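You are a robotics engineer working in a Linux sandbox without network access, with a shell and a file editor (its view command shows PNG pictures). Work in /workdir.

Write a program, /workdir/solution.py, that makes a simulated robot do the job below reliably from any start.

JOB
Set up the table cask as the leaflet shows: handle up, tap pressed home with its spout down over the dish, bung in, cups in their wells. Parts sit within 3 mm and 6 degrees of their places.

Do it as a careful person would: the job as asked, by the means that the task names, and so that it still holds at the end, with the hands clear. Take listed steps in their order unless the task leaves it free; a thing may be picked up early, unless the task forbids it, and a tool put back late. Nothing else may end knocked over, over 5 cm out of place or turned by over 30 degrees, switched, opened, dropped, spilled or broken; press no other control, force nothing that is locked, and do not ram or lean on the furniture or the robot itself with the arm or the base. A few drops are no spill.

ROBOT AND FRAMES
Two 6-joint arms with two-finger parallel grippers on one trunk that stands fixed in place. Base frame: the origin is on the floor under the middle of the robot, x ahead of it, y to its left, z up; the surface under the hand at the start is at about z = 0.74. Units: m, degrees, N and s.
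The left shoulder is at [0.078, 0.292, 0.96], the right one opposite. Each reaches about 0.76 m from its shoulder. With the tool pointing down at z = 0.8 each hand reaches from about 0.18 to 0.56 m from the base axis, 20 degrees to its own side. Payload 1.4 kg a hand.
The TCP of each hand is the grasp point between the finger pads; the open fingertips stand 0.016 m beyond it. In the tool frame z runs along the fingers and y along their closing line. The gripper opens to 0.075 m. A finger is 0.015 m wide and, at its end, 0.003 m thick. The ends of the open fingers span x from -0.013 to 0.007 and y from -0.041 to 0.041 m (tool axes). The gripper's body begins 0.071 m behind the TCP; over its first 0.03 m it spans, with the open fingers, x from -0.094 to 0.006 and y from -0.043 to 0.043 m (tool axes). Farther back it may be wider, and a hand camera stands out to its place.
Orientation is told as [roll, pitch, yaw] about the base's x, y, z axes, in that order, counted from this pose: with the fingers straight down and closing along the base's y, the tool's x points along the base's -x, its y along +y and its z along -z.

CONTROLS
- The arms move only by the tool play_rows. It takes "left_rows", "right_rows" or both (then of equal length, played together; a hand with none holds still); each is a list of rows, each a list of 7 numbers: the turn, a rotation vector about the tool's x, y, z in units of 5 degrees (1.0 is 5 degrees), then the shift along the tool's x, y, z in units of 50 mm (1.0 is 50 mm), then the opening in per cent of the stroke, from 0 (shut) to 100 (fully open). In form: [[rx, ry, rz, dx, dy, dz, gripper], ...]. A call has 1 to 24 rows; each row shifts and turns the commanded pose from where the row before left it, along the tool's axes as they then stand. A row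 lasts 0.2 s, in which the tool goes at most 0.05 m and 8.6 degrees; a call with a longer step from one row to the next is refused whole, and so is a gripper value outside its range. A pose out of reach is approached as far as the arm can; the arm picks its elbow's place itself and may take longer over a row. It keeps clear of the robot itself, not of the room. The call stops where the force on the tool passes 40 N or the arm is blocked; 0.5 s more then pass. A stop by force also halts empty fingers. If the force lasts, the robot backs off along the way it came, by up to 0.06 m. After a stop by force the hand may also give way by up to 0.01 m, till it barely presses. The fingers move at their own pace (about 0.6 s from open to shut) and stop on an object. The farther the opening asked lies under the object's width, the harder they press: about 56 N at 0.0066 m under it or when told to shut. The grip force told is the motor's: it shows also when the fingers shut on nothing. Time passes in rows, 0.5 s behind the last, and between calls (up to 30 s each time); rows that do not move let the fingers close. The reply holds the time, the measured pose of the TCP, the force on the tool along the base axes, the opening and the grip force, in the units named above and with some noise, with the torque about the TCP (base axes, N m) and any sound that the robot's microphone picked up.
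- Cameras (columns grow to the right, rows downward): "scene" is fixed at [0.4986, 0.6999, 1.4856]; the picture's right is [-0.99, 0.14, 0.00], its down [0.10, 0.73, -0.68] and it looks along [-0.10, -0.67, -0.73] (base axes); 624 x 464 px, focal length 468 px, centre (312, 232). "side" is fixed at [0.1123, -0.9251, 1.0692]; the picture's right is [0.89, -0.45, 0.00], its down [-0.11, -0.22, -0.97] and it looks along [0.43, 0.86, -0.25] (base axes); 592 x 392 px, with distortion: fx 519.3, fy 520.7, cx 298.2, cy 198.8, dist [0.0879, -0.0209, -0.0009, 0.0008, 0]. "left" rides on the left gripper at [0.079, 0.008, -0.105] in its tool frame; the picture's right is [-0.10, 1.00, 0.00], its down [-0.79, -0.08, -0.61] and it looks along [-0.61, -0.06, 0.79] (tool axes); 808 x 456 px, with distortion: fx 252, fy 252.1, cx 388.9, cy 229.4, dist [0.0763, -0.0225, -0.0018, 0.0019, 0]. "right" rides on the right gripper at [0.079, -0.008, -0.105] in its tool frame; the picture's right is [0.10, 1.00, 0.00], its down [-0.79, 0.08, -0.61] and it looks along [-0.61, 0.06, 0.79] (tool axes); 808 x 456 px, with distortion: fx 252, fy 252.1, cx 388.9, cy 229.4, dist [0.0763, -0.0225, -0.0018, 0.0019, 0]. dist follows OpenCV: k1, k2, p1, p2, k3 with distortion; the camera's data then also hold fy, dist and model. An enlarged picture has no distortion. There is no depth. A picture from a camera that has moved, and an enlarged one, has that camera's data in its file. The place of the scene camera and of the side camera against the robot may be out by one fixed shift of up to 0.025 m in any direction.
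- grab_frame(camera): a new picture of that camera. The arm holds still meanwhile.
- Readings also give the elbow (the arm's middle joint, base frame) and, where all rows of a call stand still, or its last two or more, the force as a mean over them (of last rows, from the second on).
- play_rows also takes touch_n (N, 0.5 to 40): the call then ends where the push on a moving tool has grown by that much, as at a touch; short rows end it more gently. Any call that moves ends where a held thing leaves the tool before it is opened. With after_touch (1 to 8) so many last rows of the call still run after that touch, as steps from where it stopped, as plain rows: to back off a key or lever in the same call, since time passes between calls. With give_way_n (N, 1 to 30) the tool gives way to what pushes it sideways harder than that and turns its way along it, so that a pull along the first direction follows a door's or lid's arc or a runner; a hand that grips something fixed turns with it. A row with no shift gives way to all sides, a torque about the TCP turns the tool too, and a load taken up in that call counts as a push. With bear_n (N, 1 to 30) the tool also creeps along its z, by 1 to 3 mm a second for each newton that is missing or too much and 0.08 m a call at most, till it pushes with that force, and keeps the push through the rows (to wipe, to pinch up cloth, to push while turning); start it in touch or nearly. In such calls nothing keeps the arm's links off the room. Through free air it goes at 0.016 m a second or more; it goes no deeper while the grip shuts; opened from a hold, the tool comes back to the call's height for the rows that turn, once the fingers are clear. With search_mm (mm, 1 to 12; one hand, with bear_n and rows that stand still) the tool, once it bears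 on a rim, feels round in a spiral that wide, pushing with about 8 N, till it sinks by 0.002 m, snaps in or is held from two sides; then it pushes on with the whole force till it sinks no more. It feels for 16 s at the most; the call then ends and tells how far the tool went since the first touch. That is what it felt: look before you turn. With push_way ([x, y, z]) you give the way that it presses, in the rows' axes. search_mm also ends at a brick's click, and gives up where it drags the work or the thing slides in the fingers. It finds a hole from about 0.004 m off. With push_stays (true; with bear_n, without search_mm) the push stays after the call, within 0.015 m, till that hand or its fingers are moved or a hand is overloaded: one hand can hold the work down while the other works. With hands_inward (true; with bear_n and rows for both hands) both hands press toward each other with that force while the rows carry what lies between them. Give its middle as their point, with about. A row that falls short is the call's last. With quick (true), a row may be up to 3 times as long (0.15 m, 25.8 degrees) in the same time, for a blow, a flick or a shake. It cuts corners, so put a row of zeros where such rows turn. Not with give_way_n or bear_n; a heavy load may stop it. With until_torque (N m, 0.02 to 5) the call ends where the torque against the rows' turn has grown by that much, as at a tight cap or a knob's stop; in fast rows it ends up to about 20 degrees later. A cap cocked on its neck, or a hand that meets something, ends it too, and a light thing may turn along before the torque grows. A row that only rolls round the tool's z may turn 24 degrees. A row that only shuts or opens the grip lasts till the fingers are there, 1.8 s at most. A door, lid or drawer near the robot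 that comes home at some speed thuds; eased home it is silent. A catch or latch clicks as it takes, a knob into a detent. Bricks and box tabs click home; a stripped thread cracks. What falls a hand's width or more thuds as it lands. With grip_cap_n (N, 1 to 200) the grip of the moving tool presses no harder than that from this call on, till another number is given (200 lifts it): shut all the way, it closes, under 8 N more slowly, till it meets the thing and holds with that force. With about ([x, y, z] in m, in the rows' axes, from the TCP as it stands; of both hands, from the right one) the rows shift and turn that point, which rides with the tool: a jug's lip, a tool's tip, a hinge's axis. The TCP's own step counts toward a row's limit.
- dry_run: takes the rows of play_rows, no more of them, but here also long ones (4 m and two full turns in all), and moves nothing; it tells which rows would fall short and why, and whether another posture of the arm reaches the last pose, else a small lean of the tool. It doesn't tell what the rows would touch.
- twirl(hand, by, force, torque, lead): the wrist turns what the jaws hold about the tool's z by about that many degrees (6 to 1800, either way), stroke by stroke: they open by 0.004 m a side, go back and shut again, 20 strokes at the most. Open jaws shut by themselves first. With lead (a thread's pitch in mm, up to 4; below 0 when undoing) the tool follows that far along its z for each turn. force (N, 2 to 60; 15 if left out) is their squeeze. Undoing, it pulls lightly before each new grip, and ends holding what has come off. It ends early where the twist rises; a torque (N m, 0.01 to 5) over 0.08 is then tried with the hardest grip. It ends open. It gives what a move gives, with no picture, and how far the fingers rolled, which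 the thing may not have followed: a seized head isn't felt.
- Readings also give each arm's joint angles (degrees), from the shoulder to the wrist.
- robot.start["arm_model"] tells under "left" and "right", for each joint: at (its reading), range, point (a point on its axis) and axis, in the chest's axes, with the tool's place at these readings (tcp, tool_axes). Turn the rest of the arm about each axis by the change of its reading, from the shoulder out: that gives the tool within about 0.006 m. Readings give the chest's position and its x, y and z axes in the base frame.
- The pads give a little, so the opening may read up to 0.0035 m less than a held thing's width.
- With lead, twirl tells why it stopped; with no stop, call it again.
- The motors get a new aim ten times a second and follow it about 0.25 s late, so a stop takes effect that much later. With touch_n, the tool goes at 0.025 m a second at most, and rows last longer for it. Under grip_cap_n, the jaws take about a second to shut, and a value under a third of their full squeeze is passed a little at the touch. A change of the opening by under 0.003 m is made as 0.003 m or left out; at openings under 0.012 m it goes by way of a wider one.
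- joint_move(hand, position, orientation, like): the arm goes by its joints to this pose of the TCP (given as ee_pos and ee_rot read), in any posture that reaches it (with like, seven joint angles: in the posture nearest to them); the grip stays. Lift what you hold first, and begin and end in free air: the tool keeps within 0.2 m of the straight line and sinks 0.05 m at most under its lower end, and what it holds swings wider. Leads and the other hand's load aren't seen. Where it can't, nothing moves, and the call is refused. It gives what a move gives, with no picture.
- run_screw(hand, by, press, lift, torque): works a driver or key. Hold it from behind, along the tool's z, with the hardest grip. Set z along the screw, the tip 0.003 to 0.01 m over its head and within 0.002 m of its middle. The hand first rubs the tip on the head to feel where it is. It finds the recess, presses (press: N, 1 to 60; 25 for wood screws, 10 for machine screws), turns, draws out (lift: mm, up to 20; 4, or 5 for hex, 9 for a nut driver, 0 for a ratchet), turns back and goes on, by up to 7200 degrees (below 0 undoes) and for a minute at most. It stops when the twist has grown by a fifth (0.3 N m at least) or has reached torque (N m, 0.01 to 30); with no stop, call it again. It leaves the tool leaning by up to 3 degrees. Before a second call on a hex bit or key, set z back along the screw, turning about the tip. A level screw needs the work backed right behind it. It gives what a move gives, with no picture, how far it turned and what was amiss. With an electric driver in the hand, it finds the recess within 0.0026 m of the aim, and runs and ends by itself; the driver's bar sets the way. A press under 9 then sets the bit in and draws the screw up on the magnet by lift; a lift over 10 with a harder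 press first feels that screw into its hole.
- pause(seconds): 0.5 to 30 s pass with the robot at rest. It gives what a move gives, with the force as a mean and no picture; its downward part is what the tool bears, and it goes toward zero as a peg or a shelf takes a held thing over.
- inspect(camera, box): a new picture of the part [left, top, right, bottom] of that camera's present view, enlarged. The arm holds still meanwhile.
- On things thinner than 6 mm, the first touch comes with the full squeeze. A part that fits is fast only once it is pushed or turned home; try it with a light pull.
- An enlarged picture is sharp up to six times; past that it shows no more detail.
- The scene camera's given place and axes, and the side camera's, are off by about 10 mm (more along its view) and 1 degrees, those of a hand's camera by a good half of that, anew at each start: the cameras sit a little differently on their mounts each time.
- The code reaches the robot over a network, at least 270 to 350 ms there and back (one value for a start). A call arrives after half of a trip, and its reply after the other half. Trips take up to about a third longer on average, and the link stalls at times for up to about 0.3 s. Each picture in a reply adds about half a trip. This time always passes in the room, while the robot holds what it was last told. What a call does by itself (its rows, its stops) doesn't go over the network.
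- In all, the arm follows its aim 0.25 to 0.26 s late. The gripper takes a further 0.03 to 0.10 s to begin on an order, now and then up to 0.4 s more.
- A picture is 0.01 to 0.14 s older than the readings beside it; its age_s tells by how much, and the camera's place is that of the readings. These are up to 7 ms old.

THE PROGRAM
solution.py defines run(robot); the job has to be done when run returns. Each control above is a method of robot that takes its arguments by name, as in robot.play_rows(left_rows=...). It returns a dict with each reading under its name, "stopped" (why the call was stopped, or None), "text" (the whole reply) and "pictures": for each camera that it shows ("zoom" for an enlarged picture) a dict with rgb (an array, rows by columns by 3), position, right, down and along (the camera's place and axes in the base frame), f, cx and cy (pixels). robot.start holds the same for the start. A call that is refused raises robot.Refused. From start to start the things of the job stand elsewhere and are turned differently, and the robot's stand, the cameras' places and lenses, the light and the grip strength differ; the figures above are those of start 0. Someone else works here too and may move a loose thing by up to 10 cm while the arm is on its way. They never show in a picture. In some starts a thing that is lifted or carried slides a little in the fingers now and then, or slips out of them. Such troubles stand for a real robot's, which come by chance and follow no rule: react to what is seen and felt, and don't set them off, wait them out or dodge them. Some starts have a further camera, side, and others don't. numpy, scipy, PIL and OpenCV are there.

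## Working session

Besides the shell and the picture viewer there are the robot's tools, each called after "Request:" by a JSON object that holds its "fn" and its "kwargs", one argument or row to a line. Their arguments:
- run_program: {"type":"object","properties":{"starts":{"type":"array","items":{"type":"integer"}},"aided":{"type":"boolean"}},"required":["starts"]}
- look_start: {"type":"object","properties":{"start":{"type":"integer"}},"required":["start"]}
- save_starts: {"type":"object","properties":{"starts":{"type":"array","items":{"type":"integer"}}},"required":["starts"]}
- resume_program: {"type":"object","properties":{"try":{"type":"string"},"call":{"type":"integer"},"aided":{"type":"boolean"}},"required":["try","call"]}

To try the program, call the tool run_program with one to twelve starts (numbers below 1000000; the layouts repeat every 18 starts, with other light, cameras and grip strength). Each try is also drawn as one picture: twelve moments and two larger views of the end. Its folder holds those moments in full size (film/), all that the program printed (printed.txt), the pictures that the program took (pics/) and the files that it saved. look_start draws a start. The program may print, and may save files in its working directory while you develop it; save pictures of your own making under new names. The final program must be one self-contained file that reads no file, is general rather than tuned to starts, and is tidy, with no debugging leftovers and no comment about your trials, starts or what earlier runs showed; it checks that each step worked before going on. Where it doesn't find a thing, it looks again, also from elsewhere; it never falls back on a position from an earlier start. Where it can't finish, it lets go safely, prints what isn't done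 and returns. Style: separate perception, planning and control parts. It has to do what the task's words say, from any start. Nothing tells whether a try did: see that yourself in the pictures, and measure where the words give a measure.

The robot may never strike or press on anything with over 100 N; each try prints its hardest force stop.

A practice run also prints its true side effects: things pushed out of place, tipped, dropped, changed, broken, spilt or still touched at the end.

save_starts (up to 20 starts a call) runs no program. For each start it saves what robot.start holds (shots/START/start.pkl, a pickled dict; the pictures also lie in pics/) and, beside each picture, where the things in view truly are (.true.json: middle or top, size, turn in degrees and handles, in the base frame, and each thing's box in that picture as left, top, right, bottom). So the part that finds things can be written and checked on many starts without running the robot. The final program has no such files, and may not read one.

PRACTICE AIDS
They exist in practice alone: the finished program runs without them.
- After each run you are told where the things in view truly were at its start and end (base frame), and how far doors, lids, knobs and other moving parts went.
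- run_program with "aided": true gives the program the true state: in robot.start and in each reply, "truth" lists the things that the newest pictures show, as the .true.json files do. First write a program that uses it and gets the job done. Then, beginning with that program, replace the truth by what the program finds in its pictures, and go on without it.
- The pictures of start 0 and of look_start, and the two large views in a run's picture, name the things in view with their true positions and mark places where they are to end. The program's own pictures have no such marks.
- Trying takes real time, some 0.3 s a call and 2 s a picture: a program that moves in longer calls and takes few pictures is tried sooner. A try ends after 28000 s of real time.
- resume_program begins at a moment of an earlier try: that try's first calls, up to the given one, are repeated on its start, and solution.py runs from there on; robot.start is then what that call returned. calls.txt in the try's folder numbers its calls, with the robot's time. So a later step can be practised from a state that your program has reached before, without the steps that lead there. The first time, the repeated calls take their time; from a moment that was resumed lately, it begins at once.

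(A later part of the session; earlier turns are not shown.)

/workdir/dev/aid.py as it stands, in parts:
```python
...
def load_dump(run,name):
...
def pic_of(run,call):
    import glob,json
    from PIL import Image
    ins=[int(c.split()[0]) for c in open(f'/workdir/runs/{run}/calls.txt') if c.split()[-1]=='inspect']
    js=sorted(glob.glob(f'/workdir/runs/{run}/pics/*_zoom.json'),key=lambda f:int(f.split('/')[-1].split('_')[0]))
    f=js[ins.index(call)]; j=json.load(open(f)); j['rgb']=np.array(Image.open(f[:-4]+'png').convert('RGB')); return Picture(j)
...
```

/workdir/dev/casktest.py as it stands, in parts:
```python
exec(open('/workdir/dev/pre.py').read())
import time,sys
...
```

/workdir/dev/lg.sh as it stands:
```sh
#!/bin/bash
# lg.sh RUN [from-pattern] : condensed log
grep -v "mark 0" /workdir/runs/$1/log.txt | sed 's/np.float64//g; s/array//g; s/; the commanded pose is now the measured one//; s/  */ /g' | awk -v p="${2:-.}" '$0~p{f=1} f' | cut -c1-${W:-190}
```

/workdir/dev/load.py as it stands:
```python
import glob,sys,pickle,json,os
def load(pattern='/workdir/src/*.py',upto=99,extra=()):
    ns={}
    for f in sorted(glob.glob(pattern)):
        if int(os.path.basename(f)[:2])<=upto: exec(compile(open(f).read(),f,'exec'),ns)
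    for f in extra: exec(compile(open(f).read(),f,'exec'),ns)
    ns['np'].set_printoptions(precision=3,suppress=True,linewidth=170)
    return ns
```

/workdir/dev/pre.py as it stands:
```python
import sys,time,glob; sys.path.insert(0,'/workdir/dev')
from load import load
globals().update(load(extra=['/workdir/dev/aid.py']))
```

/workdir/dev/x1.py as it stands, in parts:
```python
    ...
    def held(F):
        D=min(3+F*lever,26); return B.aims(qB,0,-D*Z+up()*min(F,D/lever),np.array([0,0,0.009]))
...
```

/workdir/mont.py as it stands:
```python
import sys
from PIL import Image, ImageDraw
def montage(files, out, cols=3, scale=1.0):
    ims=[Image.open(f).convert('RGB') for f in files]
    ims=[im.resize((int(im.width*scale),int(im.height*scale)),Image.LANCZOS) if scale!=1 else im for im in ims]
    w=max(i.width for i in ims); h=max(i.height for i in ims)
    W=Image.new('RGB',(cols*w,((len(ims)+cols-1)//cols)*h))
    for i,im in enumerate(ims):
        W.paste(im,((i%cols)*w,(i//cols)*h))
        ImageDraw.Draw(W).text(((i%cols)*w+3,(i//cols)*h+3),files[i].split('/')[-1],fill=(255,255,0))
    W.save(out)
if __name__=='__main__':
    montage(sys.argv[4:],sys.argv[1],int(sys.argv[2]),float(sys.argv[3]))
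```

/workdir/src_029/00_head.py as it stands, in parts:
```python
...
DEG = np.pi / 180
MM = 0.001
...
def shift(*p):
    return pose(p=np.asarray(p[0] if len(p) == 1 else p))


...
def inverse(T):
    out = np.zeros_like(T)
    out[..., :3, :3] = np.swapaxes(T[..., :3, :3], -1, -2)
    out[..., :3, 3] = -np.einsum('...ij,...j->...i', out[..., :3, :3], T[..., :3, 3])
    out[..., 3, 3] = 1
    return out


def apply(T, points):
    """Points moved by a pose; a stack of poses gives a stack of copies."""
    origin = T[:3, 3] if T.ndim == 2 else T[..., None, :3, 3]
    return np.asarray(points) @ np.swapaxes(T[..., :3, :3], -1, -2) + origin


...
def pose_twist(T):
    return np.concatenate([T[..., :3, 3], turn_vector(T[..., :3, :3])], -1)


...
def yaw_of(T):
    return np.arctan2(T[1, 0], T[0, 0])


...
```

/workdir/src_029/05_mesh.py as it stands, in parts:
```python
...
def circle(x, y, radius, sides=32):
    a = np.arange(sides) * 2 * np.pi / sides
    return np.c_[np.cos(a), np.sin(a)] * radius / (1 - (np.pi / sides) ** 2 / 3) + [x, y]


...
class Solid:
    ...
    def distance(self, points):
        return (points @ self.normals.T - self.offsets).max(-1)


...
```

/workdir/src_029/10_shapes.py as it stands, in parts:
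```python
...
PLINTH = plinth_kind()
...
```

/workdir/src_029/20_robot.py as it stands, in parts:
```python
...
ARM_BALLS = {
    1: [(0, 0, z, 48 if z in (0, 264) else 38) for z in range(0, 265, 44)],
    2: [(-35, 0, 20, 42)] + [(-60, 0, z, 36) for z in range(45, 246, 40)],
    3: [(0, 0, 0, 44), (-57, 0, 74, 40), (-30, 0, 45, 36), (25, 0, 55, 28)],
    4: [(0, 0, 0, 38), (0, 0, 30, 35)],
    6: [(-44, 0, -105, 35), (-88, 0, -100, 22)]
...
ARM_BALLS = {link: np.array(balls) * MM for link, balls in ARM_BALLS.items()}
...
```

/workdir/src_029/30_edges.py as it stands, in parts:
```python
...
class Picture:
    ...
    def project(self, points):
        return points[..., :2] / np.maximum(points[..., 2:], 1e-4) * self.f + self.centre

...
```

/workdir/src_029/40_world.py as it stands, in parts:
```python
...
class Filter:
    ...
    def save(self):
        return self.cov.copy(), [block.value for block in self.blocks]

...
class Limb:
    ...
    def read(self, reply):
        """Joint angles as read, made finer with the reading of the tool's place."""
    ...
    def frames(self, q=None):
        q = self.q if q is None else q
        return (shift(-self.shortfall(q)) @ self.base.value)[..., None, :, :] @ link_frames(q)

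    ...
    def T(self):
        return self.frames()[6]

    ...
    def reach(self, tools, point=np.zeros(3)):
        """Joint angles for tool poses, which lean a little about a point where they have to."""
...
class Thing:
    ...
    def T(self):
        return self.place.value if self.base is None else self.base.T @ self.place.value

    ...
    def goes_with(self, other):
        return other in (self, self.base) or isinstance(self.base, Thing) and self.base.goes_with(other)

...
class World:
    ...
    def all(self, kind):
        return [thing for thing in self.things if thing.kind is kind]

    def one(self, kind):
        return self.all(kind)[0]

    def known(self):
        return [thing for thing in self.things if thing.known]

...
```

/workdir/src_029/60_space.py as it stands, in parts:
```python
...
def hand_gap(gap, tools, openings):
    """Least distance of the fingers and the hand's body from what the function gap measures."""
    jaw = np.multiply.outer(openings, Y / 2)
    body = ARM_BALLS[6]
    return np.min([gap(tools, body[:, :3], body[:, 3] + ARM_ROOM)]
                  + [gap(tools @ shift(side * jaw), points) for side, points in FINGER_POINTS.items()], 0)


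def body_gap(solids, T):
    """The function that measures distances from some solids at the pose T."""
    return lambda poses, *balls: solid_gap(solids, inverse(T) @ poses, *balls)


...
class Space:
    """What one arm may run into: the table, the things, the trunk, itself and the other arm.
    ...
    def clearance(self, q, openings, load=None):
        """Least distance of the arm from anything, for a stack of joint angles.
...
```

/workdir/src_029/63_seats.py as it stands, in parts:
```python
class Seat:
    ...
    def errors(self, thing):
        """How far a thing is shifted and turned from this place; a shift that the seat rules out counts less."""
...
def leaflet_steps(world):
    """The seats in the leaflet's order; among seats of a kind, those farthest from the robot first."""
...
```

```bash
cd /workdir && W=170 dev/lg.sh 029_start34 | awk '$1>=500 && $1<=720' | head -70; echo; for s in 24 25 26 27 28 29 30 31 32 33 34 38; do echo -n "$s: "; grep TROUBLE runs/029_start$s/log.txt | sed 's/.*TROUBLE //; s/@.*//' | cut -c1-40 | sort | uniq -c | tr -s ' ' | tr '\n' ';'; tail -1 runs/029_start$s/log.txt | sed 's/.*troubles/ troubles/'; done
```

```text
 505 1162 line_up J2 2 rocks 0.40 seen 0.69
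 513 1176 pushed [ 0.5 1.1 12. 1.7 -1.9 0.1] 
 518 1192 line_up J2 2 rocks 0.44 seen 1.30
 523 1209 line_up J2 3 rocks 0.81 seen 0.91
 531 1224 pushed [-0.1 3.5 12.5 0.9 -0.9 0.1] 
 538 1248 line_up J2 4 rocks 0.86 seen 0.98
 546 1263 pushed [ 0.6 3.6 12.6 0.8 -0.8 0.2] 
 550 1272 line_up J2 1 rocks 0.51 seen 0.90
 558 1286 pushed [ 1.3 0.3 12.6 0.1 -0.6 -0. ] 
 558 1286 TROUBLE the cup does not go in @ ['fill', 'bring', 'run']
 563 1294 FILL saddle [0.527 0.105 0.764]
 583 1360 put down cup table [ 2.4 -0. 0.2 -0.1 0. -0.2]
 583 1360 plan ('left', '', (3.1), 16, ([-0., 82., 87.]), ([ 0. , -0.6, -0.8])) 1s
 600 1397 picked 15.4 [-0.6 0.1 0.4 -0.3 -0.1 -0.1]
 600 1397 plan ('left', '', (1.5), 17, ([-0., 82., 86.]), ([-0. , -0.6, -0.8])) 0s
 615 1444 line_up J2 7 rocks 0.29 seen 0.74
 621 1455 pushed [-0.8 -0.1 1.2 -0.3 0.1 0.2] 
 633 1463 => 0.3 mm 0.5 deg [-0.2 0.4 0.1 0.1 0.1 -0.5]
 633 1463 FILL cup [0.508 0.205 0.753]
 633 1463 plan ('left', '', (3.7), 43, ([-5., -0., 40.]), ([ 0.7, 0.1, -0.7])) 4s
 646 1512 missed? opening 8.4 [-6.6 0.3 0.6 0. -1.5 -0.1]
 646 1512 TROUBLE the cup is not where it was @ ['bring', 'pick', 'grasp']
 654 1518 identify scene cup [ 0.267 -0.526] -> None
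 655 1518 identify scene cup [ 0.312 -0.526] -> None
 656 1518 identify scene cup [ 0.169 -0.469] -> None
 658 1518 TRUTH tasting cup [0.475 0.516 0.763] off [161. 613. -0.]
 659 1518 TRUTH tasting cup [ 0.316 -0.094 0.763] off [ 2. 3. -0.]
 659 1518 TRUTH tasting cup [0.475 0.516 0.763] off [161. 613. -0.]
 659 1518 identify scene cup [ 0.258 -0.581] -> None
 660 1518 TRUTH tasting cup [ 0.316 -0.094 0.763] off [ 2. 3. -0.]
 661 1518 TRUTH tasting cup [0.475 0.516 0.763] off [151. 288. 4.]
 661 1518 identify scene cup [0.319 0.191] -> None
 663 1518 TRUTH tasting cup [0.475 0.516 0.763] off [-0. 3. 0.]
 663 1518 identify side cup [0.476 0.513] -> ('cup', ([0.476, 0.513, 0.763]), -114, ([ 0., -0., 1.]))
 663 1518 FILL cup [0.508 0.205 0.753]
 663 1518 plan ('left', '', (3.7), 43, ([ 4., -3., 40.]), ([-0.6, 0.4, -0.7])) 6s
 677 1571 picked 42.3 [ 0.7 0. 0.2 0.2 -0.2 -0. ]
 677 1571 plan ('left', '', (1.8), 44, ([ 4., -3., 39.]), ([-0.6, 0.4, -0.7])) 2s
 685 1593 line_up J2 2 rocks 0.31 seen 0.24
 690 1604 pushed [ 1. -0.8 0.9 -0.3 0.3 -0. ] 
 694 1611 => 0.4 mm 0.1 deg [ 0. -0.3 0.4 -0. 0.1 -108. ]
 694 1611 FILL cup [0.492 0.009 0.753]
 694 1611 plan ('right', '', (4.0), 43, ([-0., 5., 40.]), ([ 0.1, -0.7, -0.7])) 5s
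 714 1668 picked 42.6 [-1.2 0.1 -0.3 0.2 0.1 -0.2]
 714 1668 plan ('right', '', (1.6), 45, ([-0., 4., 41.]), ([ 0.1, -0.7, -0.7])) 2s

24:  1 stopped in row 12 (left hand): the held ; 2 the cask has slid in the fingers ; 1 the cup has slid in the fingers ; 1 the tap has slid in the fingers ; troubles 5 t 3215 real 5753
25:  2 the tap has slid in the fingers ; 1 the tap is not where it was ; troubles 3 t 2337 real 4273
26:  1 the bung is not where it was ; 1 the cask has slid in the fingers ; 2 the cup has slid in the fingers ; troubles 4 t 1806 real 3192
27:  1 the cup is not where it was ; 1 the tap has slid in the fingers ; 1 the tap is not where it was ; troubles 3 t 2165 real 3877
28:  1 the bung has slid in the fingers ; troubles 1 t 1767 real 3700
29:  1 the bung is not where it was ; 1 the cup has slid in the fingers ; troubles 2 t 1675 real 3413
30:  7 no way to bring the cup ; 8 no way to bring the saddle ; 1 stopped in row 9 (left hand): the held t; 2 the cup has slid in the fingers ; 2 the saddle is not where it was ; troubles 20 t 1286 real 5767
31:  28 the arm does not follow ; 1 the cask is not where it was ; troubles 29 t 1622 real 2674
32:  1 the cask is not where it was ; 1 the saddle has slid in the fingers ; troubles 2 t 1720 real 3598
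33:  1 the dish is not where it was ; troubles 1 t 1475 real 2748
34:  1 the cup does not go in ; 1 the cup is not where it was ; troubles 2 t 1997 real 3612
38:  1 stopped in row 10 (right hand): the arm ; 1 stopped in row 18 (right hand): the arm ; 2 stopped in row 2 (right hand): the arm w; 1 stopped in row 9 (right hand): the arm w; 1 the saddle has moved ; troubles 6 t 1836 real 3523
```

```bash
cd /workdir && W=200 dev/lg.sh 029_start34 | awk '$1>=440 && $1<=565' | head -40; ls runs/029_start34 runs/029_start34/pics | head -80 | tr '\n' ' '
```

```text
 454 1046 picked 20.4 [-1. -0.1 0.8 -0.2 -0.2 0.2]
 454 1046 plan ('left', '', (2.1), 22, ([-5., -2., 30.]), ([ 0.6, 0.2, -0.8])) 1s
 465 1070 line_up J2 2 rocks 0.36 seen 0.35
 472 1083 pushed [-0.1 -0.3 -0. 0. -0.1 -0.1] 
 476 1092 pushed [-0. -0.4 -0.2 0.1 -0.1 -0. ] 
 481 1099 => 0.1 mm 0.3 deg [ 0.1 -0.2 -0.2 0.3 -0. 48. ]
 481 1099 FILL cup [0.508 0.205 0.753]
 481 1099 plan ('left', '', (3.8), 43, ([-4., -1., 40.]), ([ 0.7, 0.2, -0.7])) 5s
 489 1119 track cup main 0.77 ['left'] [-0.1 0. 0. -0. 0. 0. ]
 496 1129 picked 40.9 [-2.4 -0.9 3.5 -0.6 -1.6 0.5]
 496 1129 plan ('left', '', (2.1), 43, ([-0., -1., 39.]), ([ 0.7, 0.2, -0.7])) 4s
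 505 1162 line_up J2 2 rocks 0.40 seen 0.69
 513 1176 pushed [ 0.5 1.1 12. 1.7 -1.9 0.1] 
 518 1192 line_up J2 2 rocks 0.44 seen 1.30
 523 1209 line_up J2 3 rocks 0.81 seen 0.91
 531 1224 pushed [-0.1 3.5 12.5 0.9 -0.9 0.1] 
 538 1248 line_up J2 4 rocks 0.86 seen 0.98
 546 1263 pushed [ 0.6 3.6 12.6 0.8 -0.8 0.2] 
 550 1272 line_up J2 1 rocks 0.51 seen 0.90
 558 1286 pushed [ 1.3 0.3 12.6 0.1 -0.6 -0. ] 
 558 1286 TROUBLE the cup does not go in @ ['fill', 'bring', 'run']
 563 1294 FILL saddle [0.527 0.105 0.764]
runs/029_start34: calls.txt film film.png log.txt pics printed.txt solution.py v0065s_scene.jpg v0066s_side.jpg v0067s_left.jpg v0068s_right.jpg v0853_left.jpg v0853_scene.jpg v0853_side.jpg w0068s.pkl w0098.pkl w0143.pkl w0174.pkl w0218.pkl w0305.pkl w0382p.pkl w0436.pkl w0481.pkl w0558t.pkl w0563.pkl w0633.pkl w0646t.pkl w0663.pkl w0694.pkl w0730.pkl w0774.pkl  runs/029_start34/pics: 000_left.json 000_left.png 000_right.json 000_right.png 000_scene.json 000_scene.png 000_side.json 000_side.png 001_zoom.json 001_zoom.png 003_zoom.json 003_zoom.png 005_zoom.json 005_zoom.png 006_zoom.json 006_zoom.png 007_zoom.json 007_zoom.png 009_zoom.json 009_zoom.png 010_zoom.json 010_zoom.png 011_zoom.json 011_zoom.png 012_zoom.json 012_zoom.png 014_zoom.json 014_zoom.png 016_zoom.json 016_zoom.png 017_zoom.json 017_zoom.png 018_zoom.json 018_zoom.png 019_zoom.json 019_zoom.png 021_zoom.json 021_zoom.png 022_zoom.json 022_zoom.png 023_zoom.json 023_zoom.png 025_zoom.json 025_zoom.png 026_zoom.json 026_zoom.png 
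```

```bash
cd /workdir && cat dev/aid.py | head -60; sed -n '500,560p' runs/029_start34/calls.txt | cut -c1-110 | head -40; ls runs/029_start34/pics | grep png | tail -5; ls runs/029_start34/film
```

```text
NAMES={'cask plinth':PLINTH,'cask saddle':SADDLE,'table cask':CASK,'wooden bung':BUNG,'drip dish':DISH,'tasting cup':CUP,'brass tap':TAP,'tap block':BLOCK,'saddle rack':RACK}
np.set_printoptions(precision=3,suppress=True,linewidth=170)
def truth_poses(t):
    k=NAMES[t['name']]; c=np.array(t['centre']); T=shift(c[0],c[1],TABLE_Z)@spin(Z,t['yaw']*DEG)
    if k is SADDLE: return [shift(0,0,0.017)@T]
    if k is CASK: return [T@shift(0,-0.019,0)]
    if k is BUNG and t['tilt']>135: return [T@BUNG.rests[1]]
    if k is BUNG and t['tilt']>45 or k is TAP:
        return [shift(c[0],c[1],TABLE_Z)@spin(Z,a*DEG)@shift(-apply(r,k.middle)*[1,1,0])@r for a in range(0,360,15) for r in (k.rests[:2] if k is TAP else k.rests[2:])]
    return [T]
LEAF={0:(.814,-.176,0),1:(.807,.056,-2),2:(0.799,-0.075,0),3:(.801,-.045,4),4:(.81,.12,0),5:(.804,-.151,3),6:(.805,.262,-1),7:(.80,.093,-3),8:(.809,-.04,0),9:(.805,.109,-3),10:(.812,.105,-1),11:(.796,.133,-1),12:(.766,.236,0),13:(.781,-.026,6),14:(.80,.08,0),15:(.784,.065,-6),16:(.814,.151,-1),17:(.786,.097,-1)}
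def aid_world(world,truth,choose=None,n=None):
    used=set()
    for t in truth:
        if t['name'] not in NAMES: continue
        k=NAMES[t['name']]; thing=[x for x in world.all(k) if x not in used][0]; used.add(thing)
        G=truth_poses(t); thing.put(G[0] if len(G)==1 else choose(thing,G,t),(1,1,0.3),(0.2,0.2,1))
    if not world.one(RACK).known:
        a,b=[s.T for s in world.all(SADDLE)]; T=a.copy(); T[:3,3]=(a[:3,3]+b[:3,3])/2; T[2,3]=TABLE_Z; world.one(RACK).put(T,(1,1,.3),(.2,.2,1))
    for s in world.all(SADDLE): s.set_on(world.one(RACK))
    x,y,a=LEAF[n or 0]; world.one(LEAFLET).put(shift(x,y,TABLE_Z)@spin(Z,a*DEG)@shift(-0.095,0,0),5,1)
def load_start(n):
    import pickle,json,glob
    st=pickle.load(open(f'/workdir/shots/{n}/start.pkl','rb')); truth={}
    for f in glob.glob(f'/workdir/shots/{n}/pics/*.true.json'):
        for t in json.load(open(f))['things']: truth[(t['name'],tuple(t['centre']))]=t
    return st,list(truth.values())
_aid=aid_world
def aid_world(world,truth,choose=None,n=None):
    _aid(world,truth,choose,n); t=world.one(TAP)
    if t.known: t.put(shift(0,0,TABLE_Z+9*MM-t.T[2,3])@t.T,1,1)

def load_dump(run,name):
    import pickle,re
    n=int(re.search(r'start(\d+)',run).group(1)); st=pickle.load(open(f'/workdir/shots/{n%18}/start.pkl','rb')); d=pickle.load(open(f'/workdir/runs/{run}/{name}.pkl','rb'))
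    if 'start' in d: st={**d['start'],'pictures':{k:{**p,'rgb':np.zeros(p['rgb'],np.uint8)} for k,p in d['start']['pictures'].items()}}
    st=dict(st); pics=dict(st['pictures'])
    side=len(d['f'][1])>27
    if side: pics['side']=pics.get('side',pics['scene'])
    else: pics.pop('side',None)
    st['pictures']=pics; w=World(st); w.filter.restore(d['f'])
    for t,(b,k) in zip(w.things,d['things']):
        t.known=k; t.base=None if b is None else (w.limbs if b[0]=='L' else w.things)[b[1]]
        if t.limb: t.limb.held=t
    for t,v in zip(w.things,d.get('sockets',[(None,False)]*14)): t.socket,t.tumbled=v
    for l,v in zip(w.limbs,d['limbs']): l.aim,l.reading,l.torques,l.opening=v
    return w,d

def pic_of(run,call):
    import glob,json
    from PIL import Image
    ins=[int(c.split()[0]) for c in open(f'/workdir/runs/{run}/calls.txt') if c.split()[-1]=='inspect']
    js=sorted(glob.glob(f'/workdir/runs/{run}/pics/*_zoom.json'),key=lambda f:int(f.split('/')[-1].split('_')[0]))
    f=js[ins.index(call)]; j=json.load(open(f)); j['rgb']=np.array(Image.open(f[:-4]+'png').convert('RGB')); return Picture(j)
def overlay(w,camera,picture,out):
    from PIL import Image
    im=np.ascontiguousarray(picture.rgb.copy()); scr=w.screens(camera); C=inverse(camera.T)
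    for th in w.known():
        o=Outline(th.kind.mesh,C@th.T,picture,scr(th),300)
        if len(o)==0: continue
500 1148.3 s inspect
501 1151.1 s play_rows
502 1156.3 s play_rows
503 1161.7 s play_rows
504 1162.0 s inspect
505 1162.7 s inspect
506 1165.8 s play_rows
507 1167.1 s play_rows
508 1168.4 s play_rows
509 1169.7 s play_rows
510 1175.2 s play_rows
511 1176.5 s play_rows
512 1176.9 s inspect
513 1177.5 s inspect
514 1180.9 s play_rows
515 1186.3 s play_rows
516 1191.6 s play_rows
517 1192.0 s inspect
518 1192.5 s inspect
519 1198.5 s play_rows
520 1203.8 s play_rows
521 1209.1 s play_rows
522 1209.5 s inspect
523 1210.1 s inspect
524 1212.9 s play_rows
525 1214.3 s play_rows
526 1215.6 s play_rows
527 1216.9 s play_rows
528 1222.4 s play_rows
529 1223.7 s play_rows
530 1224.1 s inspect
531 1224.7 s inspect
532 1227.3 s play_rows
533 1232.6 s play_rows
534 1237.9 s play_rows
535 1243.2 s play_rows
536 1248.5 s play_rows
537 1248.9 s inspect
538 1249.5 s inspect
539 1252.4 s play_rows
912_zoom.png
913_zoom.png
914_zoom.png
915_zoom.png
916_zoom.png
00_0s.png
01_45s.png
02_82s.png
03_181s.png
04_315s.png
05_447s.png
06_707s.png
07_918s.png
08_1145s.png
09_1417s.png
10_1661s.png
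11_1998s.png
```

```bash
cd /workdir && export OMP_NUM_THREADS=1 && cat > /tmp/t1.py <<'E'
exec(open('/workdir/dev/pre.py').read())
np.set_printoptions(precision=2,suppress=True,linewidth=170)
w,d=load_dump('029_start34','w0558t')
l=w.limbs[0]; print(l.name,l.q/DEG,l.held and l.held.kind.name, l.opening)
sp=Space(w,l)
print('clear',sp.clearance(l.q[None],l.opening)/MM)
for dz in (0,-4,-8,-12):
    q=l.reach(shift(0,0,dz*MM)@l.T)
    fr=l.frames(q)
    out=[]
    for th in w.known():
        if th.goes_with(l): continue
        g=body_gap(th.kind.solids,th.T)
        x=hand_gap(g,fr[6][None],l.opening)[0]
        if x<30*MM: out.append((th.kind.name,round(x/MM,1)))
    print(dz,sp.clearance(q[None],l.opening)/MM,out)
seats=leaflet_steps(w)
for s in seats:
    th=min(w.all(s.kind),key=lambda t:s.errors(t)[0]); print(s.kind.name,pose_twist(inverse(s.T)@th.T)/np.repeat([MM,DEG],3))
E
python /tmp/t1.py
```

```text
left [ -2.41  35.17 110.03   5.91  37.19  45.37] cup 0.0409
clear [14.23]
0 [14.23] [('plinth', np.float64(24.9)), ('cask', np.float64(14.2))]
-4 [12.42] [('plinth', np.float64(20.9)), ('cask', np.float64(12.4))]
-8 [10.61] [('plinth', np.float64(16.9)), ('cask', np.float64(10.6)), ('saddle', np.float64(30.0))]
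-12 [9.5] [('plinth', np.float64(12.9)), ('cask', np.float64(9.5)), ('saddle', np.float64(28.6))]
saddle [ 0.18  1.19  0.17 -5.05  0.04  0.13]
saddle [ 0.3  -0.33  0.23  0.71  0.12 -0.06]
dish [-0.93  0.66  0.3   0.   -0.19 24.08]
cask [-0.07  0.14 -0.2   0.13 -0.23 -0.16]
tap [ 0.28 -0.11  0.04  0.02  0.35  0.38]
bung [ 0.08 -0.22 -0.12  0.25 -0.06 47.98]
cup [ 1.13  0.72 12.58  0.23 -0.56 18.  ]
cup [-194.87    0.72   12.58    0.23   -0.56   18.  ]
cup [ 1.13 90.72 12.58  0.23 -0.56 18.  ]
cup [119.96 -79.93 -13.21   0.04  -0.07 -94.03]
```

```bash
cd /workdir && export OMP_NUM_THREADS=1 && cat > /tmp/t1.py <<'E'
exec(open('/workdir/dev/pre.py').read())
from PIL import Image
import json
ins=[int(c.split()[0]) for c in open('/workdir/runs/029_start34/calls.txt') if c.split()[-1]=='inspect']
print([c for c in ins if 495<c<565])
js=sorted(glob.glob('/workdir/runs/029_start34/pics/*_zoom.json'),key=lambda f:int(f.split('/')[-1].split('_')[0]))
print(len(js),len(ins))
w,d=load_dump('029_start34','w0558t')
for c in [c for c in ins if 545<c<560]:
    try:
        p=pic_of('029_start34',c); print(c,js[ins.index(c)],p.rgb.shape); Image.fromarray(p.rgb).save(f'/tmp/c{c}.png')
    except Exception as e: print(c,e)
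E
python /tmp/t1.py
```

```text
[496, 499, 500, 504, 505, 512, 513, 517, 518, 522, 523, 530, 531, 537, 538, 545, 546, 549, 550, 557, 558, 562, 563]
435 435
546 /workdir/runs/029_start34/pics/600_zoom.json (455, 808, 3)
549 /workdir/runs/029_start34/pics/603_zoom.json (393, 592, 3)
550 /workdir/runs/029_start34/pics/604_zoom.json (455, 808, 3)
557 /workdir/runs/029_start34/pics/612_zoom.json (393, 592, 3)
558 /workdir/runs/029_start34/pics/613_zoom.json (455, 808, 3)
```

```bash
cd /workdir && python mont.py /tmp/m.png 2 1 /tmp/c549.png /tmp/c550.png /tmp/c557.png /tmp/c558.png
```

```text
(no output)
```

View /tmp/m.png

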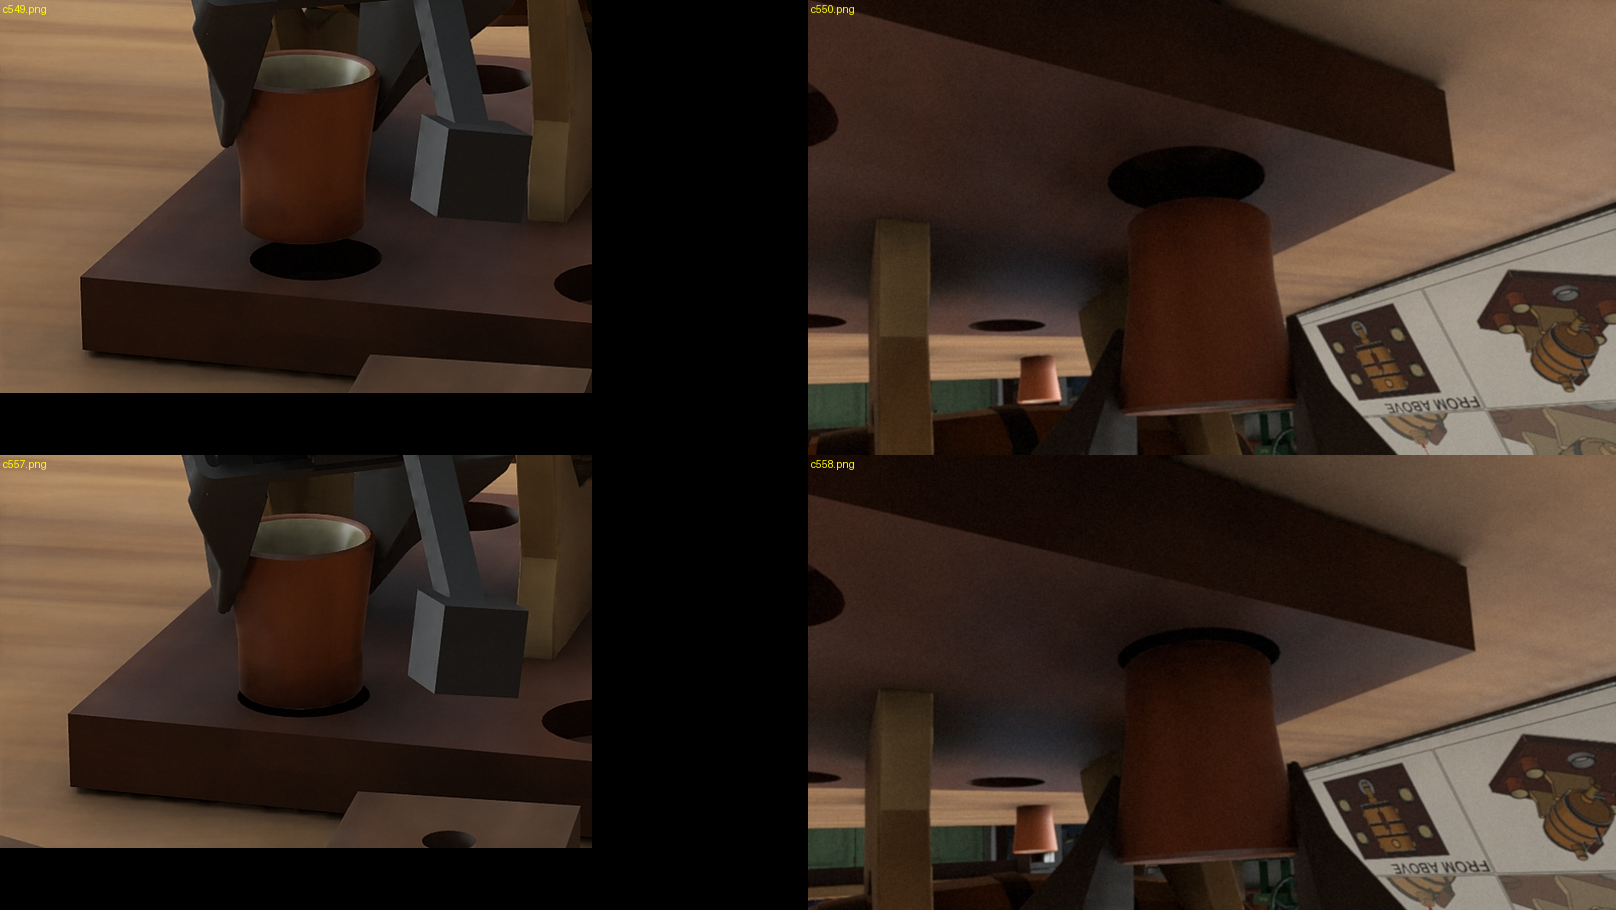

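```bash
cd /workdir && export OMP_NUM_THREADS=1 && cat > /tmp/t1.py <<'E'
exec(open('/workdir/dev/pre.py').read())
from PIL import Image
w,d=load_dump('029_start34','w0558t')
l=w.limbs[0]; fr=l.frames()
print('tool',l.T[:3,3],l.T[:3,2],l.T[:3,0]); print('cam',w.hand_cameras[l].T[:3,3]); print('plinth',w.one(PLINTH).T[:3,3],yaw_of(w.one(PLINTH).T)/DEG)
print('aim',l.aim/DEG,'reading',l.reading/DEG,'q',l.q/DEG,'torques',l.torques)
for link,balls in ARM_BALLS.items():
    c=apply(fr[link],balls[:,:3])
    for th in w.known():
        if th.goes_with(l): continue
        dd=np.min([s.distance(apply(inverse(th.T),c)) for s in th.kind.solids],0)-balls[:,3]
        if dd.min()<40*MM: print(link,th.kind.name,(dd.min()/MM).round(1),balls[dd.argmin()]/MM)
cam=[c for c in w.cameras if c.name=='side'][0]; print(cam.T[:3,3])
p=pic_of('029_start34',557); im=np.ascontiguousarray(p.rgb.copy())
C=inverse(cam.T)
for b in ARM_BALLS[6]:
    x=apply(C@fr[6],b[None,:3]); u=p.project(x)[0]; r=abs(p.project(x+[b[3],0,0])[0][0]-u[0])
    cv2.circle(im,tuple(u.astype(int)),int(r),(0,255,0),1)
Image.fromarray(im).resize((1184,786)).save('/tmp/o.png')
E
python /tmp/t1.py; python mont.py /tmp/m.png 2 1 /tmp/o.png runs/029_start34/film/08_1145s.png
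```

```text
tool [0.509 0.203 0.804] [ 0.37  -0.621 -0.691] [-0.369  0.584 -0.723]
cam [0.446 0.328 0.814]
plinth [0.45  0.111 0.74 ] -94.64099843715726
aim [ -2.33   34.276 108.8     4.823  38.734  45.283] reading [ -2.247  34.373 109.617   4.417  38.325  44.993] q [ -2.406  35.172 110.026   5.906  37.194  45.374] torques [ 0.116  8.52   5.328  0.5   -0.289 -0.051]
6 cask 21.5 [-84. -37. -75.  15.]
[0.332 0.986 1.044]
```

View /tmp/m.png

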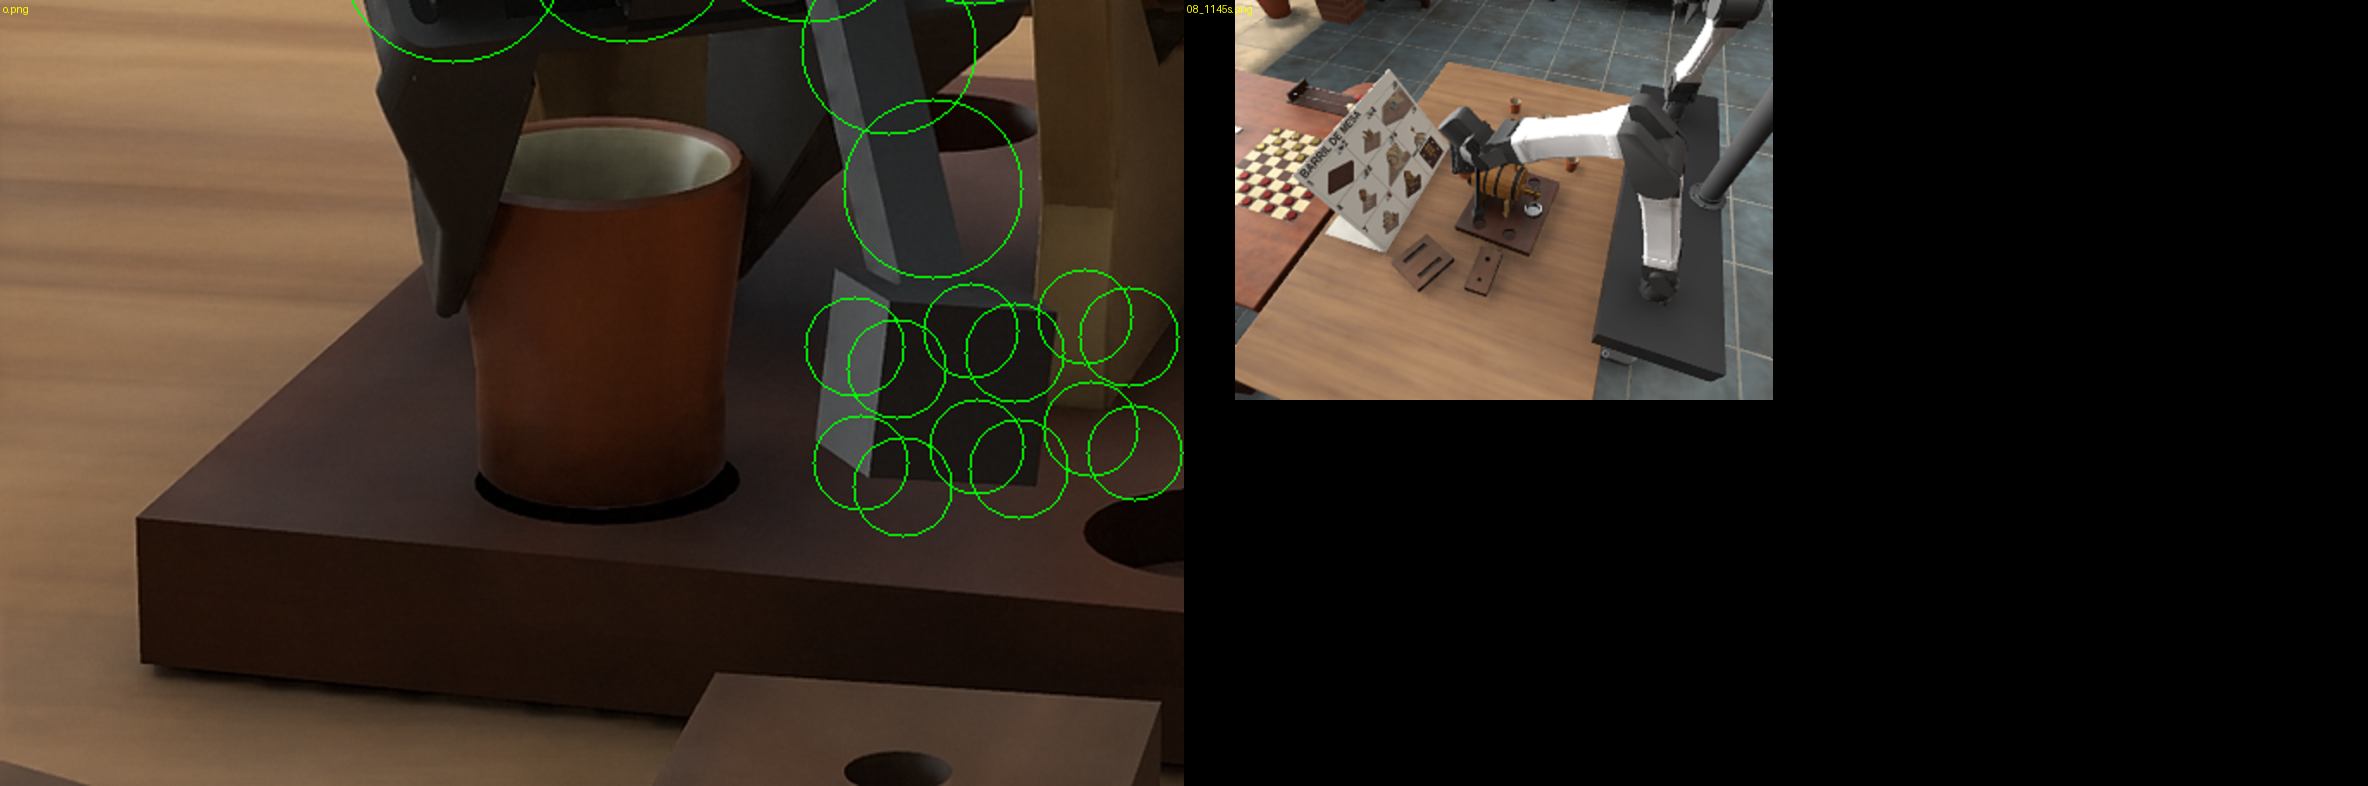

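```bash
cd /workdir && sed -n 1,300p src/40_world.py
```

```text
# ======================================================================================
# Perception: one Kalman filter for where the cameras, the hands and the things truly are
# ======================================================================================

class Guess:
    """An uncertain pose. slope tells its small motion for each number of the filter."""

    __array_ufunc__ = None

    def __init__(self, T, slope):
        self.T, self.slope = T, slope

    def __matmul__(self, other):
        if isinstance(other, Guess):
            return Guess(self.T @ other.T, adjoint(inverse(other.T)) @ self.slope + other.slope)
        return Guess(self.T @ other, adjoint(inverse(other)) @ self.slope)

    def inverse(self):
        return Guess(inverse(self.T), -adjoint(self.T) @ self.slope)


class Block:
    """Six numbers of the filter, which correct a pose or six joint angles."""

    def __init__(self, value, first):
        self.value = value
        self.span = slice(first, first + 6)
        self.slope = np.eye(6, Filter.SIZE, first)

    def guess(self):
        return Guess(self.value, self.slope)

    def correct(self, step):
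        self.value = self.value @ twist_pose(step) if self.value.ndim == 2 else self.value + step


class Filter:
    SIZE = 6 * 28
    FIT_FLOOR = spread(0.12, 0.06)

    def __init__(self):
        self.cov = np.zeros((self.SIZE, self.SIZE))
        self.blocks = []

    def add(self, value, cov):
        self.blocks.append(Block(value, 6 * len(self.blocks)))
        self.reset(self.blocks[-1], value, cov)
        return self.blocks[-1]

    def reset(self, block, value, cov):
        block.value = value
        self.cov[block.span] = self.cov[:, block.span] = 0
        self.cov[block.span, block.span] = cov

    def assign(self, block, guess):
        rows = guess.slope @ self.cov
        block.value = guess.T
        self.cov[block.span], self.cov[:, block.span] = rows, rows.T
        self.cov[block.span, block.span] = rows @ guess.slope.T

    def loosen(self, block, cov):
        self.cov[block.span, block.span] += cov

    def fade(self, block, kept, deviation):
        """Keeps a share of each of a block's numbers and lets the rest be drawn anew."""
        block.value = block.value * kept
        self.cov[block.span] *= kept[:, None]
        self.cov[:, block.span] *= kept
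        self.loosen(block, np.diag((1 - kept ** 2) * deviation ** 2))

    def save(self):
        return self.cov.copy(), [block.value for block in self.blocks]

    def restore(self, state):
        self.cov = state[0].copy()
        for block, value in zip(self.blocks, state[1]):
            block.value = value

    def cov_of(self, guess):
        return guess.slope @ self.cov @ guess.slope.T

    def learn(self, guess, T, weight, pull=np.zeros(6)):
        """Takes in that the guessed pose was found at T, with weight and pull as in Fit."""
        damp = np.linalg.inv(np.eye(6) + weight @ self.FIT_FLOOR)
        pull = damp @ (weight @ pose_twist(inverse(guess.T) @ T) + pull)
        weight = damp @ weight
        shared = self.cov @ guess.slope.T
        gain = shared @ np.linalg.inv(np.eye(6) + weight @ guess.slope @ shared)
        step = gain @ pull
        self.cov -= gain @ weight @ shared.T
        self.cov = (self.cov + self.cov.T) / 2
        for block in self.blocks:
            block.correct(step[block.span])


LEANS = pose(turn(np.concatenate([[np.zeros(3)]] + [BEVELS * a * DEG for a in (0.5, 1, 2, 3, 4.5, 6)])))


class Limb:
    """What is known about one arm: its readings, and how its true pose differs from them.

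    aim are the joint angles that the motors were last told. Under a motor's torque its link stands
    off the reading, by some backlash (play) and in proportion to the torque (give). The wrist's
    offsets (zero) hardly shift a hand that points down, so the base is taken to stand off against them.
    """

    PLAY_TORQUE = np.array([0.17, 0.17, 0.17, 0.06, 0.04, 0.04])
    WANDER = np.array([0.08, 0.06, 0.06, 0.14, 0.14, 0.1]) * DEG

    def __init__(self, name, filter_, start):
        def angles(values, deviations):
            return filter_.add(np.array(values) * DEG, np.diag(np.array(deviations) * DEG) ** 2)

        self.name, self.filter = name, filter_
        self.sign = 1 if name == 'right' else -1
        points = start['arm_model'][name]['point']
        self.root = shift(np.round(np.add(start['chest position'], [*points[0][:2], points[1][2]]), 3))
        self.base = filter_.add(self.root @ spin(Y, -0.9 * DEG), spread((3, 3, 1.5), (0.25, 0.3, 0.25)))
        self.zero = angles([0, 0.4, 0.15, 0, 0, 0], [0.4, 0.4, 0.4, 2.8, 1.8, 2.2])
        down = link_frames(np.array([0, 0, 90, 90, 0, 0]) * DEG)
        shifts = jacobian(down, down[6, :3, 3]) * np.outer(np.arange(6) < 3, np.arange(6) >= 3)
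        filter_.assign(self.base, Guess(self.base.value, self.base.slope - shifts @ self.zero.slope))
        self.play = angles([0.25, 0, 0, 0.1, 0.13, 0.06], [0.1, 0.03, 0.03, 0.05, 0.06, 0.05])
        self.give = angles([0.02, 0.045, 0.01, 0.25, 0.24, 0.2], [0.02, 0.02, 0.02, 0.12, 0.12, 0.12])
        self.wander = angles(np.zeros(6), self.WANDER / DEG)
        self.held = None
        self.aim = self.reading = self.read(start)
        self.torques = own_weight(link_frames(self.reading))
        self.opening = start[name + '_grip_width']

    def read_tool(self, reply):
        R = Rotation.from_euler('xyz', reply[self.name + '_ee_rot'], degrees=True).as_matrix()
        return pose(R * [-1, 1, -1], reply[self.name + '_ee_pos'])

    def read(self, reply):
        """Joint angles as read, made finer with the reading of the tool's place."""
        a = reply[self.name + '_joint angles']
        q = np.array([self.sign * a[0], a[1], a[3], a[4], self.sign * (a[5] - 90), self.sign * a[6]]) * DEG
        frames = self.root @ link_frames(q)
        J = jacobian(frames, frames[6, :3, 3])[:3]
        miss = np.subtract(reply[self.name + '_ee_pos'], frames[6, :3, 3])
        return q + J.T @ np.linalg.solve(J @ J.T + 0.05 ** 2 * np.eye(3), miss)

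    def as_told(self, q):
        """Joint angles in the form that the robot tells them in."""
        a = q / DEG
        return [self.sign * a[0], a[1], 0.0, a[2], a[3], self.sign * a[4] + 90, self.sign * a[5]]

    def note(self, reply):
        reading = self.read(reply)
        torques = own_weight(link_frames(reading)) - STIFFNESS * (self.aim - reading)
        change = (norm(reading - self.reading) / (40 * DEG)
                  + (self.sag(torques) - self.sag(self.torques)) ** 2 / (0.5 * DEG) ** 2)
        self.filter.fade(self.wander, np.exp(-change), self.WANDER)
        self.reading, self.torques = reading, torques
        self.opening = reply[self.name + '_grip_width']

    def sag(self, torques):
        return self.give.value * torques + self.play.value * np.tanh(torques / self.PLAY_TORQUE)

    def error(self, torques):
        """True joint angles less their readings, while the motors bear these torques."""
        return self.zero.value + self.wander.value + self.sag(torques)

    @property
    def q(self):
        return self.reading + self.error(self.torques)

    def stretch(self, q):
        """The arm's level heading, how far its base stands off along it, and how much farther it can reach."""
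        heading = np.cos(q[..., :1]) * X + np.sin(q[..., :1]) * Y
        bend = q[..., 2] - self.zero.value[2] - JOINT_LOW[2]
        return heading, heading @ (self.base.value - self.root)[:3, 3], 0.065 * bend * (abs(bend) + 10 * DEG)

    def shortfall(self, q):
        """Near its full stretch an arm whose base stands off gets less far than its angles say."""
        heading, off, reserve = self.stretch(q)
        return heading * (0.12 * off ** 2 / np.maximum(reserve - 0.3 * off + 2 * MM, 4 * MM))[..., None]

    def frames(self, q=None):
        q = self.q if q is None else q
        return (shift(-self.shortfall(q)) @ self.base.value)[..., None, :, :] @ link_frames(q)

    @property
    def T(self):
        return self.frames()[6]

    def guess(self):
        frames = link_frames(self.q)
        J = adjoint(pose(frames[6, :3, :3].T)) @ jacobian(frames, frames[6, :3, 3])
        slope = (self.zero.slope + self.wander.slope + self.torques[:, None] * self.give.slope
                 + np.tanh(self.torques / self.PLAY_TORQUE)[:, None] * self.play.slope)
        return self.base.guess() @ Guess(inverse(self.base.value) @ self.T, J @ slope)

    def solve(self, tool):
        """True joint angles for true tool poses."""
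        return joint_angles(inverse(self.base.value) @ tool)

    def margin(self, q):
        """How far the joints are from their limits; below zero where q can't be reached.

        The last degrees of the elbow count less, since they add so little reach. The wrist has to
        keep off the first joint's axis.
        """
        _, off, reserve = self.stretch(q)
        reserve = 4.3 * (reserve - np.maximum(off, -0.3 * off))
        q = q - self.zero.value
        pitches = np.cumsum(q[..., 1:4], -1)
        out = np.sin(pitches) @ JOINT_STEPS[2:5, 2] + np.cos(pitches) @ JOINT_STEPS[2:5, 0]
        limits = np.minimum(q + np.minimum(self.zero.value, 0) - JOINT_LOW,
                            JOINT_HIGH - q - np.maximum(self.zero.value, 0)).min(-1)
        return np.nan_to_num(np.min([limits, reserve, 5 * (out - 50 * MM)], 0), nan=-1)

    def reach(self, tools, point=np.zeros(3)):
        """Joint angles for tool poses, which lean a little about a point where they have to."""
        tools = tools[..., None, :, :] @ shift(point) @ LEANS @ shift(-point)
        q = self.solve(tools)
        for _ in range(2):
            q = self.solve(shift(np.nan_to_num(self.shortfall(q))) @ tools)
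        first = np.argmax(self.margin(q) > 0, -1)
        return np.take_along_axis(q, first[..., None, None], -2)[..., 0, :]


class Thing:
    """A thing whose place is given from its base: the room (None), a hand, or a thing that bears it.

    tumbled tells that it has fallen or been knocked, so that it may lie in any way. A thing that
    stands in a hole of its base has a socket: its place there, and the covariance of its play.
    """

    PLAY = {SADDLE: spread((0.2, 0.5, 0.3), (4, 0.3, 0.3)), DISH: spread((0.7, 0.7, 0.3), (0.4, 0.4, 0.01)),
            CUP: spread((1.1, 1.1, 0.3), (0.4, 0.4, 0.01)), BUNG: spread((0.3, 0.3, 0.5), (1, 1, 0.01)),
            TAP: spread(0.3, (1, 1, 2))}

    def __init__(self, kind, filter_):
        self.kind, self.filter = kind, filter_
        self.place = filter_.add(np.eye(4), np.zeros((6, 6)))
        self.known = self.tumbled = False
        self.base = self.socket = None

    def guess(self):
        return self.place.guess() if self.base is None else self.base.guess() @ self.place.guess()

    @property
    def T(self):
        return self.place.value if self.base is None else self.base.T @ self.place.value

    @property
    def middle(self):
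        return apply(self.T, self.kind.middle)

    @property
    def limb(self):
        return self.base if isinstance(self.base, Limb) else None

    def goes_with(self, other):
        return other in (self, self.base) or isinstance(self.base, Thing) and self.base.goes_with(other)

    def own_cov(self, T, shifts, turns):
        """Covariance of a motion about the middle along the axes that T is given in."""
        A = adjoint(inverse(T) @ shift(apply(T, self.kind.middle)))
        cov = A @ spread(shifts, turns) @ A.T
        if self.kind.round:
            cov[5] = cov[:, 5] = 0
        return cov

    def put(self, T, shifts, turns):
        """Starts afresh from the pose T; the deviations are in millimetres and degrees."""
        self.set_on(None)
        self.known = True
        self.filter.reset(self.place, T, self.own_cov(T, shifts, turns))

    def mount(self, base, place, shifts, turns):
        """Starts afresh from a place on the thing base."""
        self.set_on(base)
        self.known = base.known
        self.filter.reset(self.place, place, self.own_cov(place, shifts, turns))

    def lodge(self, place):
        """Notes that the thing stands in the hole at this place of its base."""
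        self.socket = place @ spin(Z, yaw_of(inverse(place) @ self.place.value)), self.PLAY[self.kind]
        self.filter.learn(self.place.guess(), self.socket[0], np.linalg.inv(self.socket[1]))

    def loosen(self, shift_, turn_):
        """Allows for a move of about so many millimetres and degrees.

        On the table it is a level one, a large one in a hand keeps between the jaws, and in a
        socket it keeps within the play.
        """
        if self.socket and shift_ >= 1:
            return self.filter.reset(self.place, *self.socket)
        shifts, turns = ((1, 1, 0.05), (0.05, 0.05, 1)) if self.base is None else (1, 1)
        if self.limb and shift_ > 4:
            shifts, turns = (1, 0.2, 1), (0.4, 1.5, 0.4)
        self.filter.loosen(self.place, self.own_cov(self.place.value, np.multiply(shift_, shifts),
                                                    np.multiply(turn_, turns)))

    def set_on(self, base):
```

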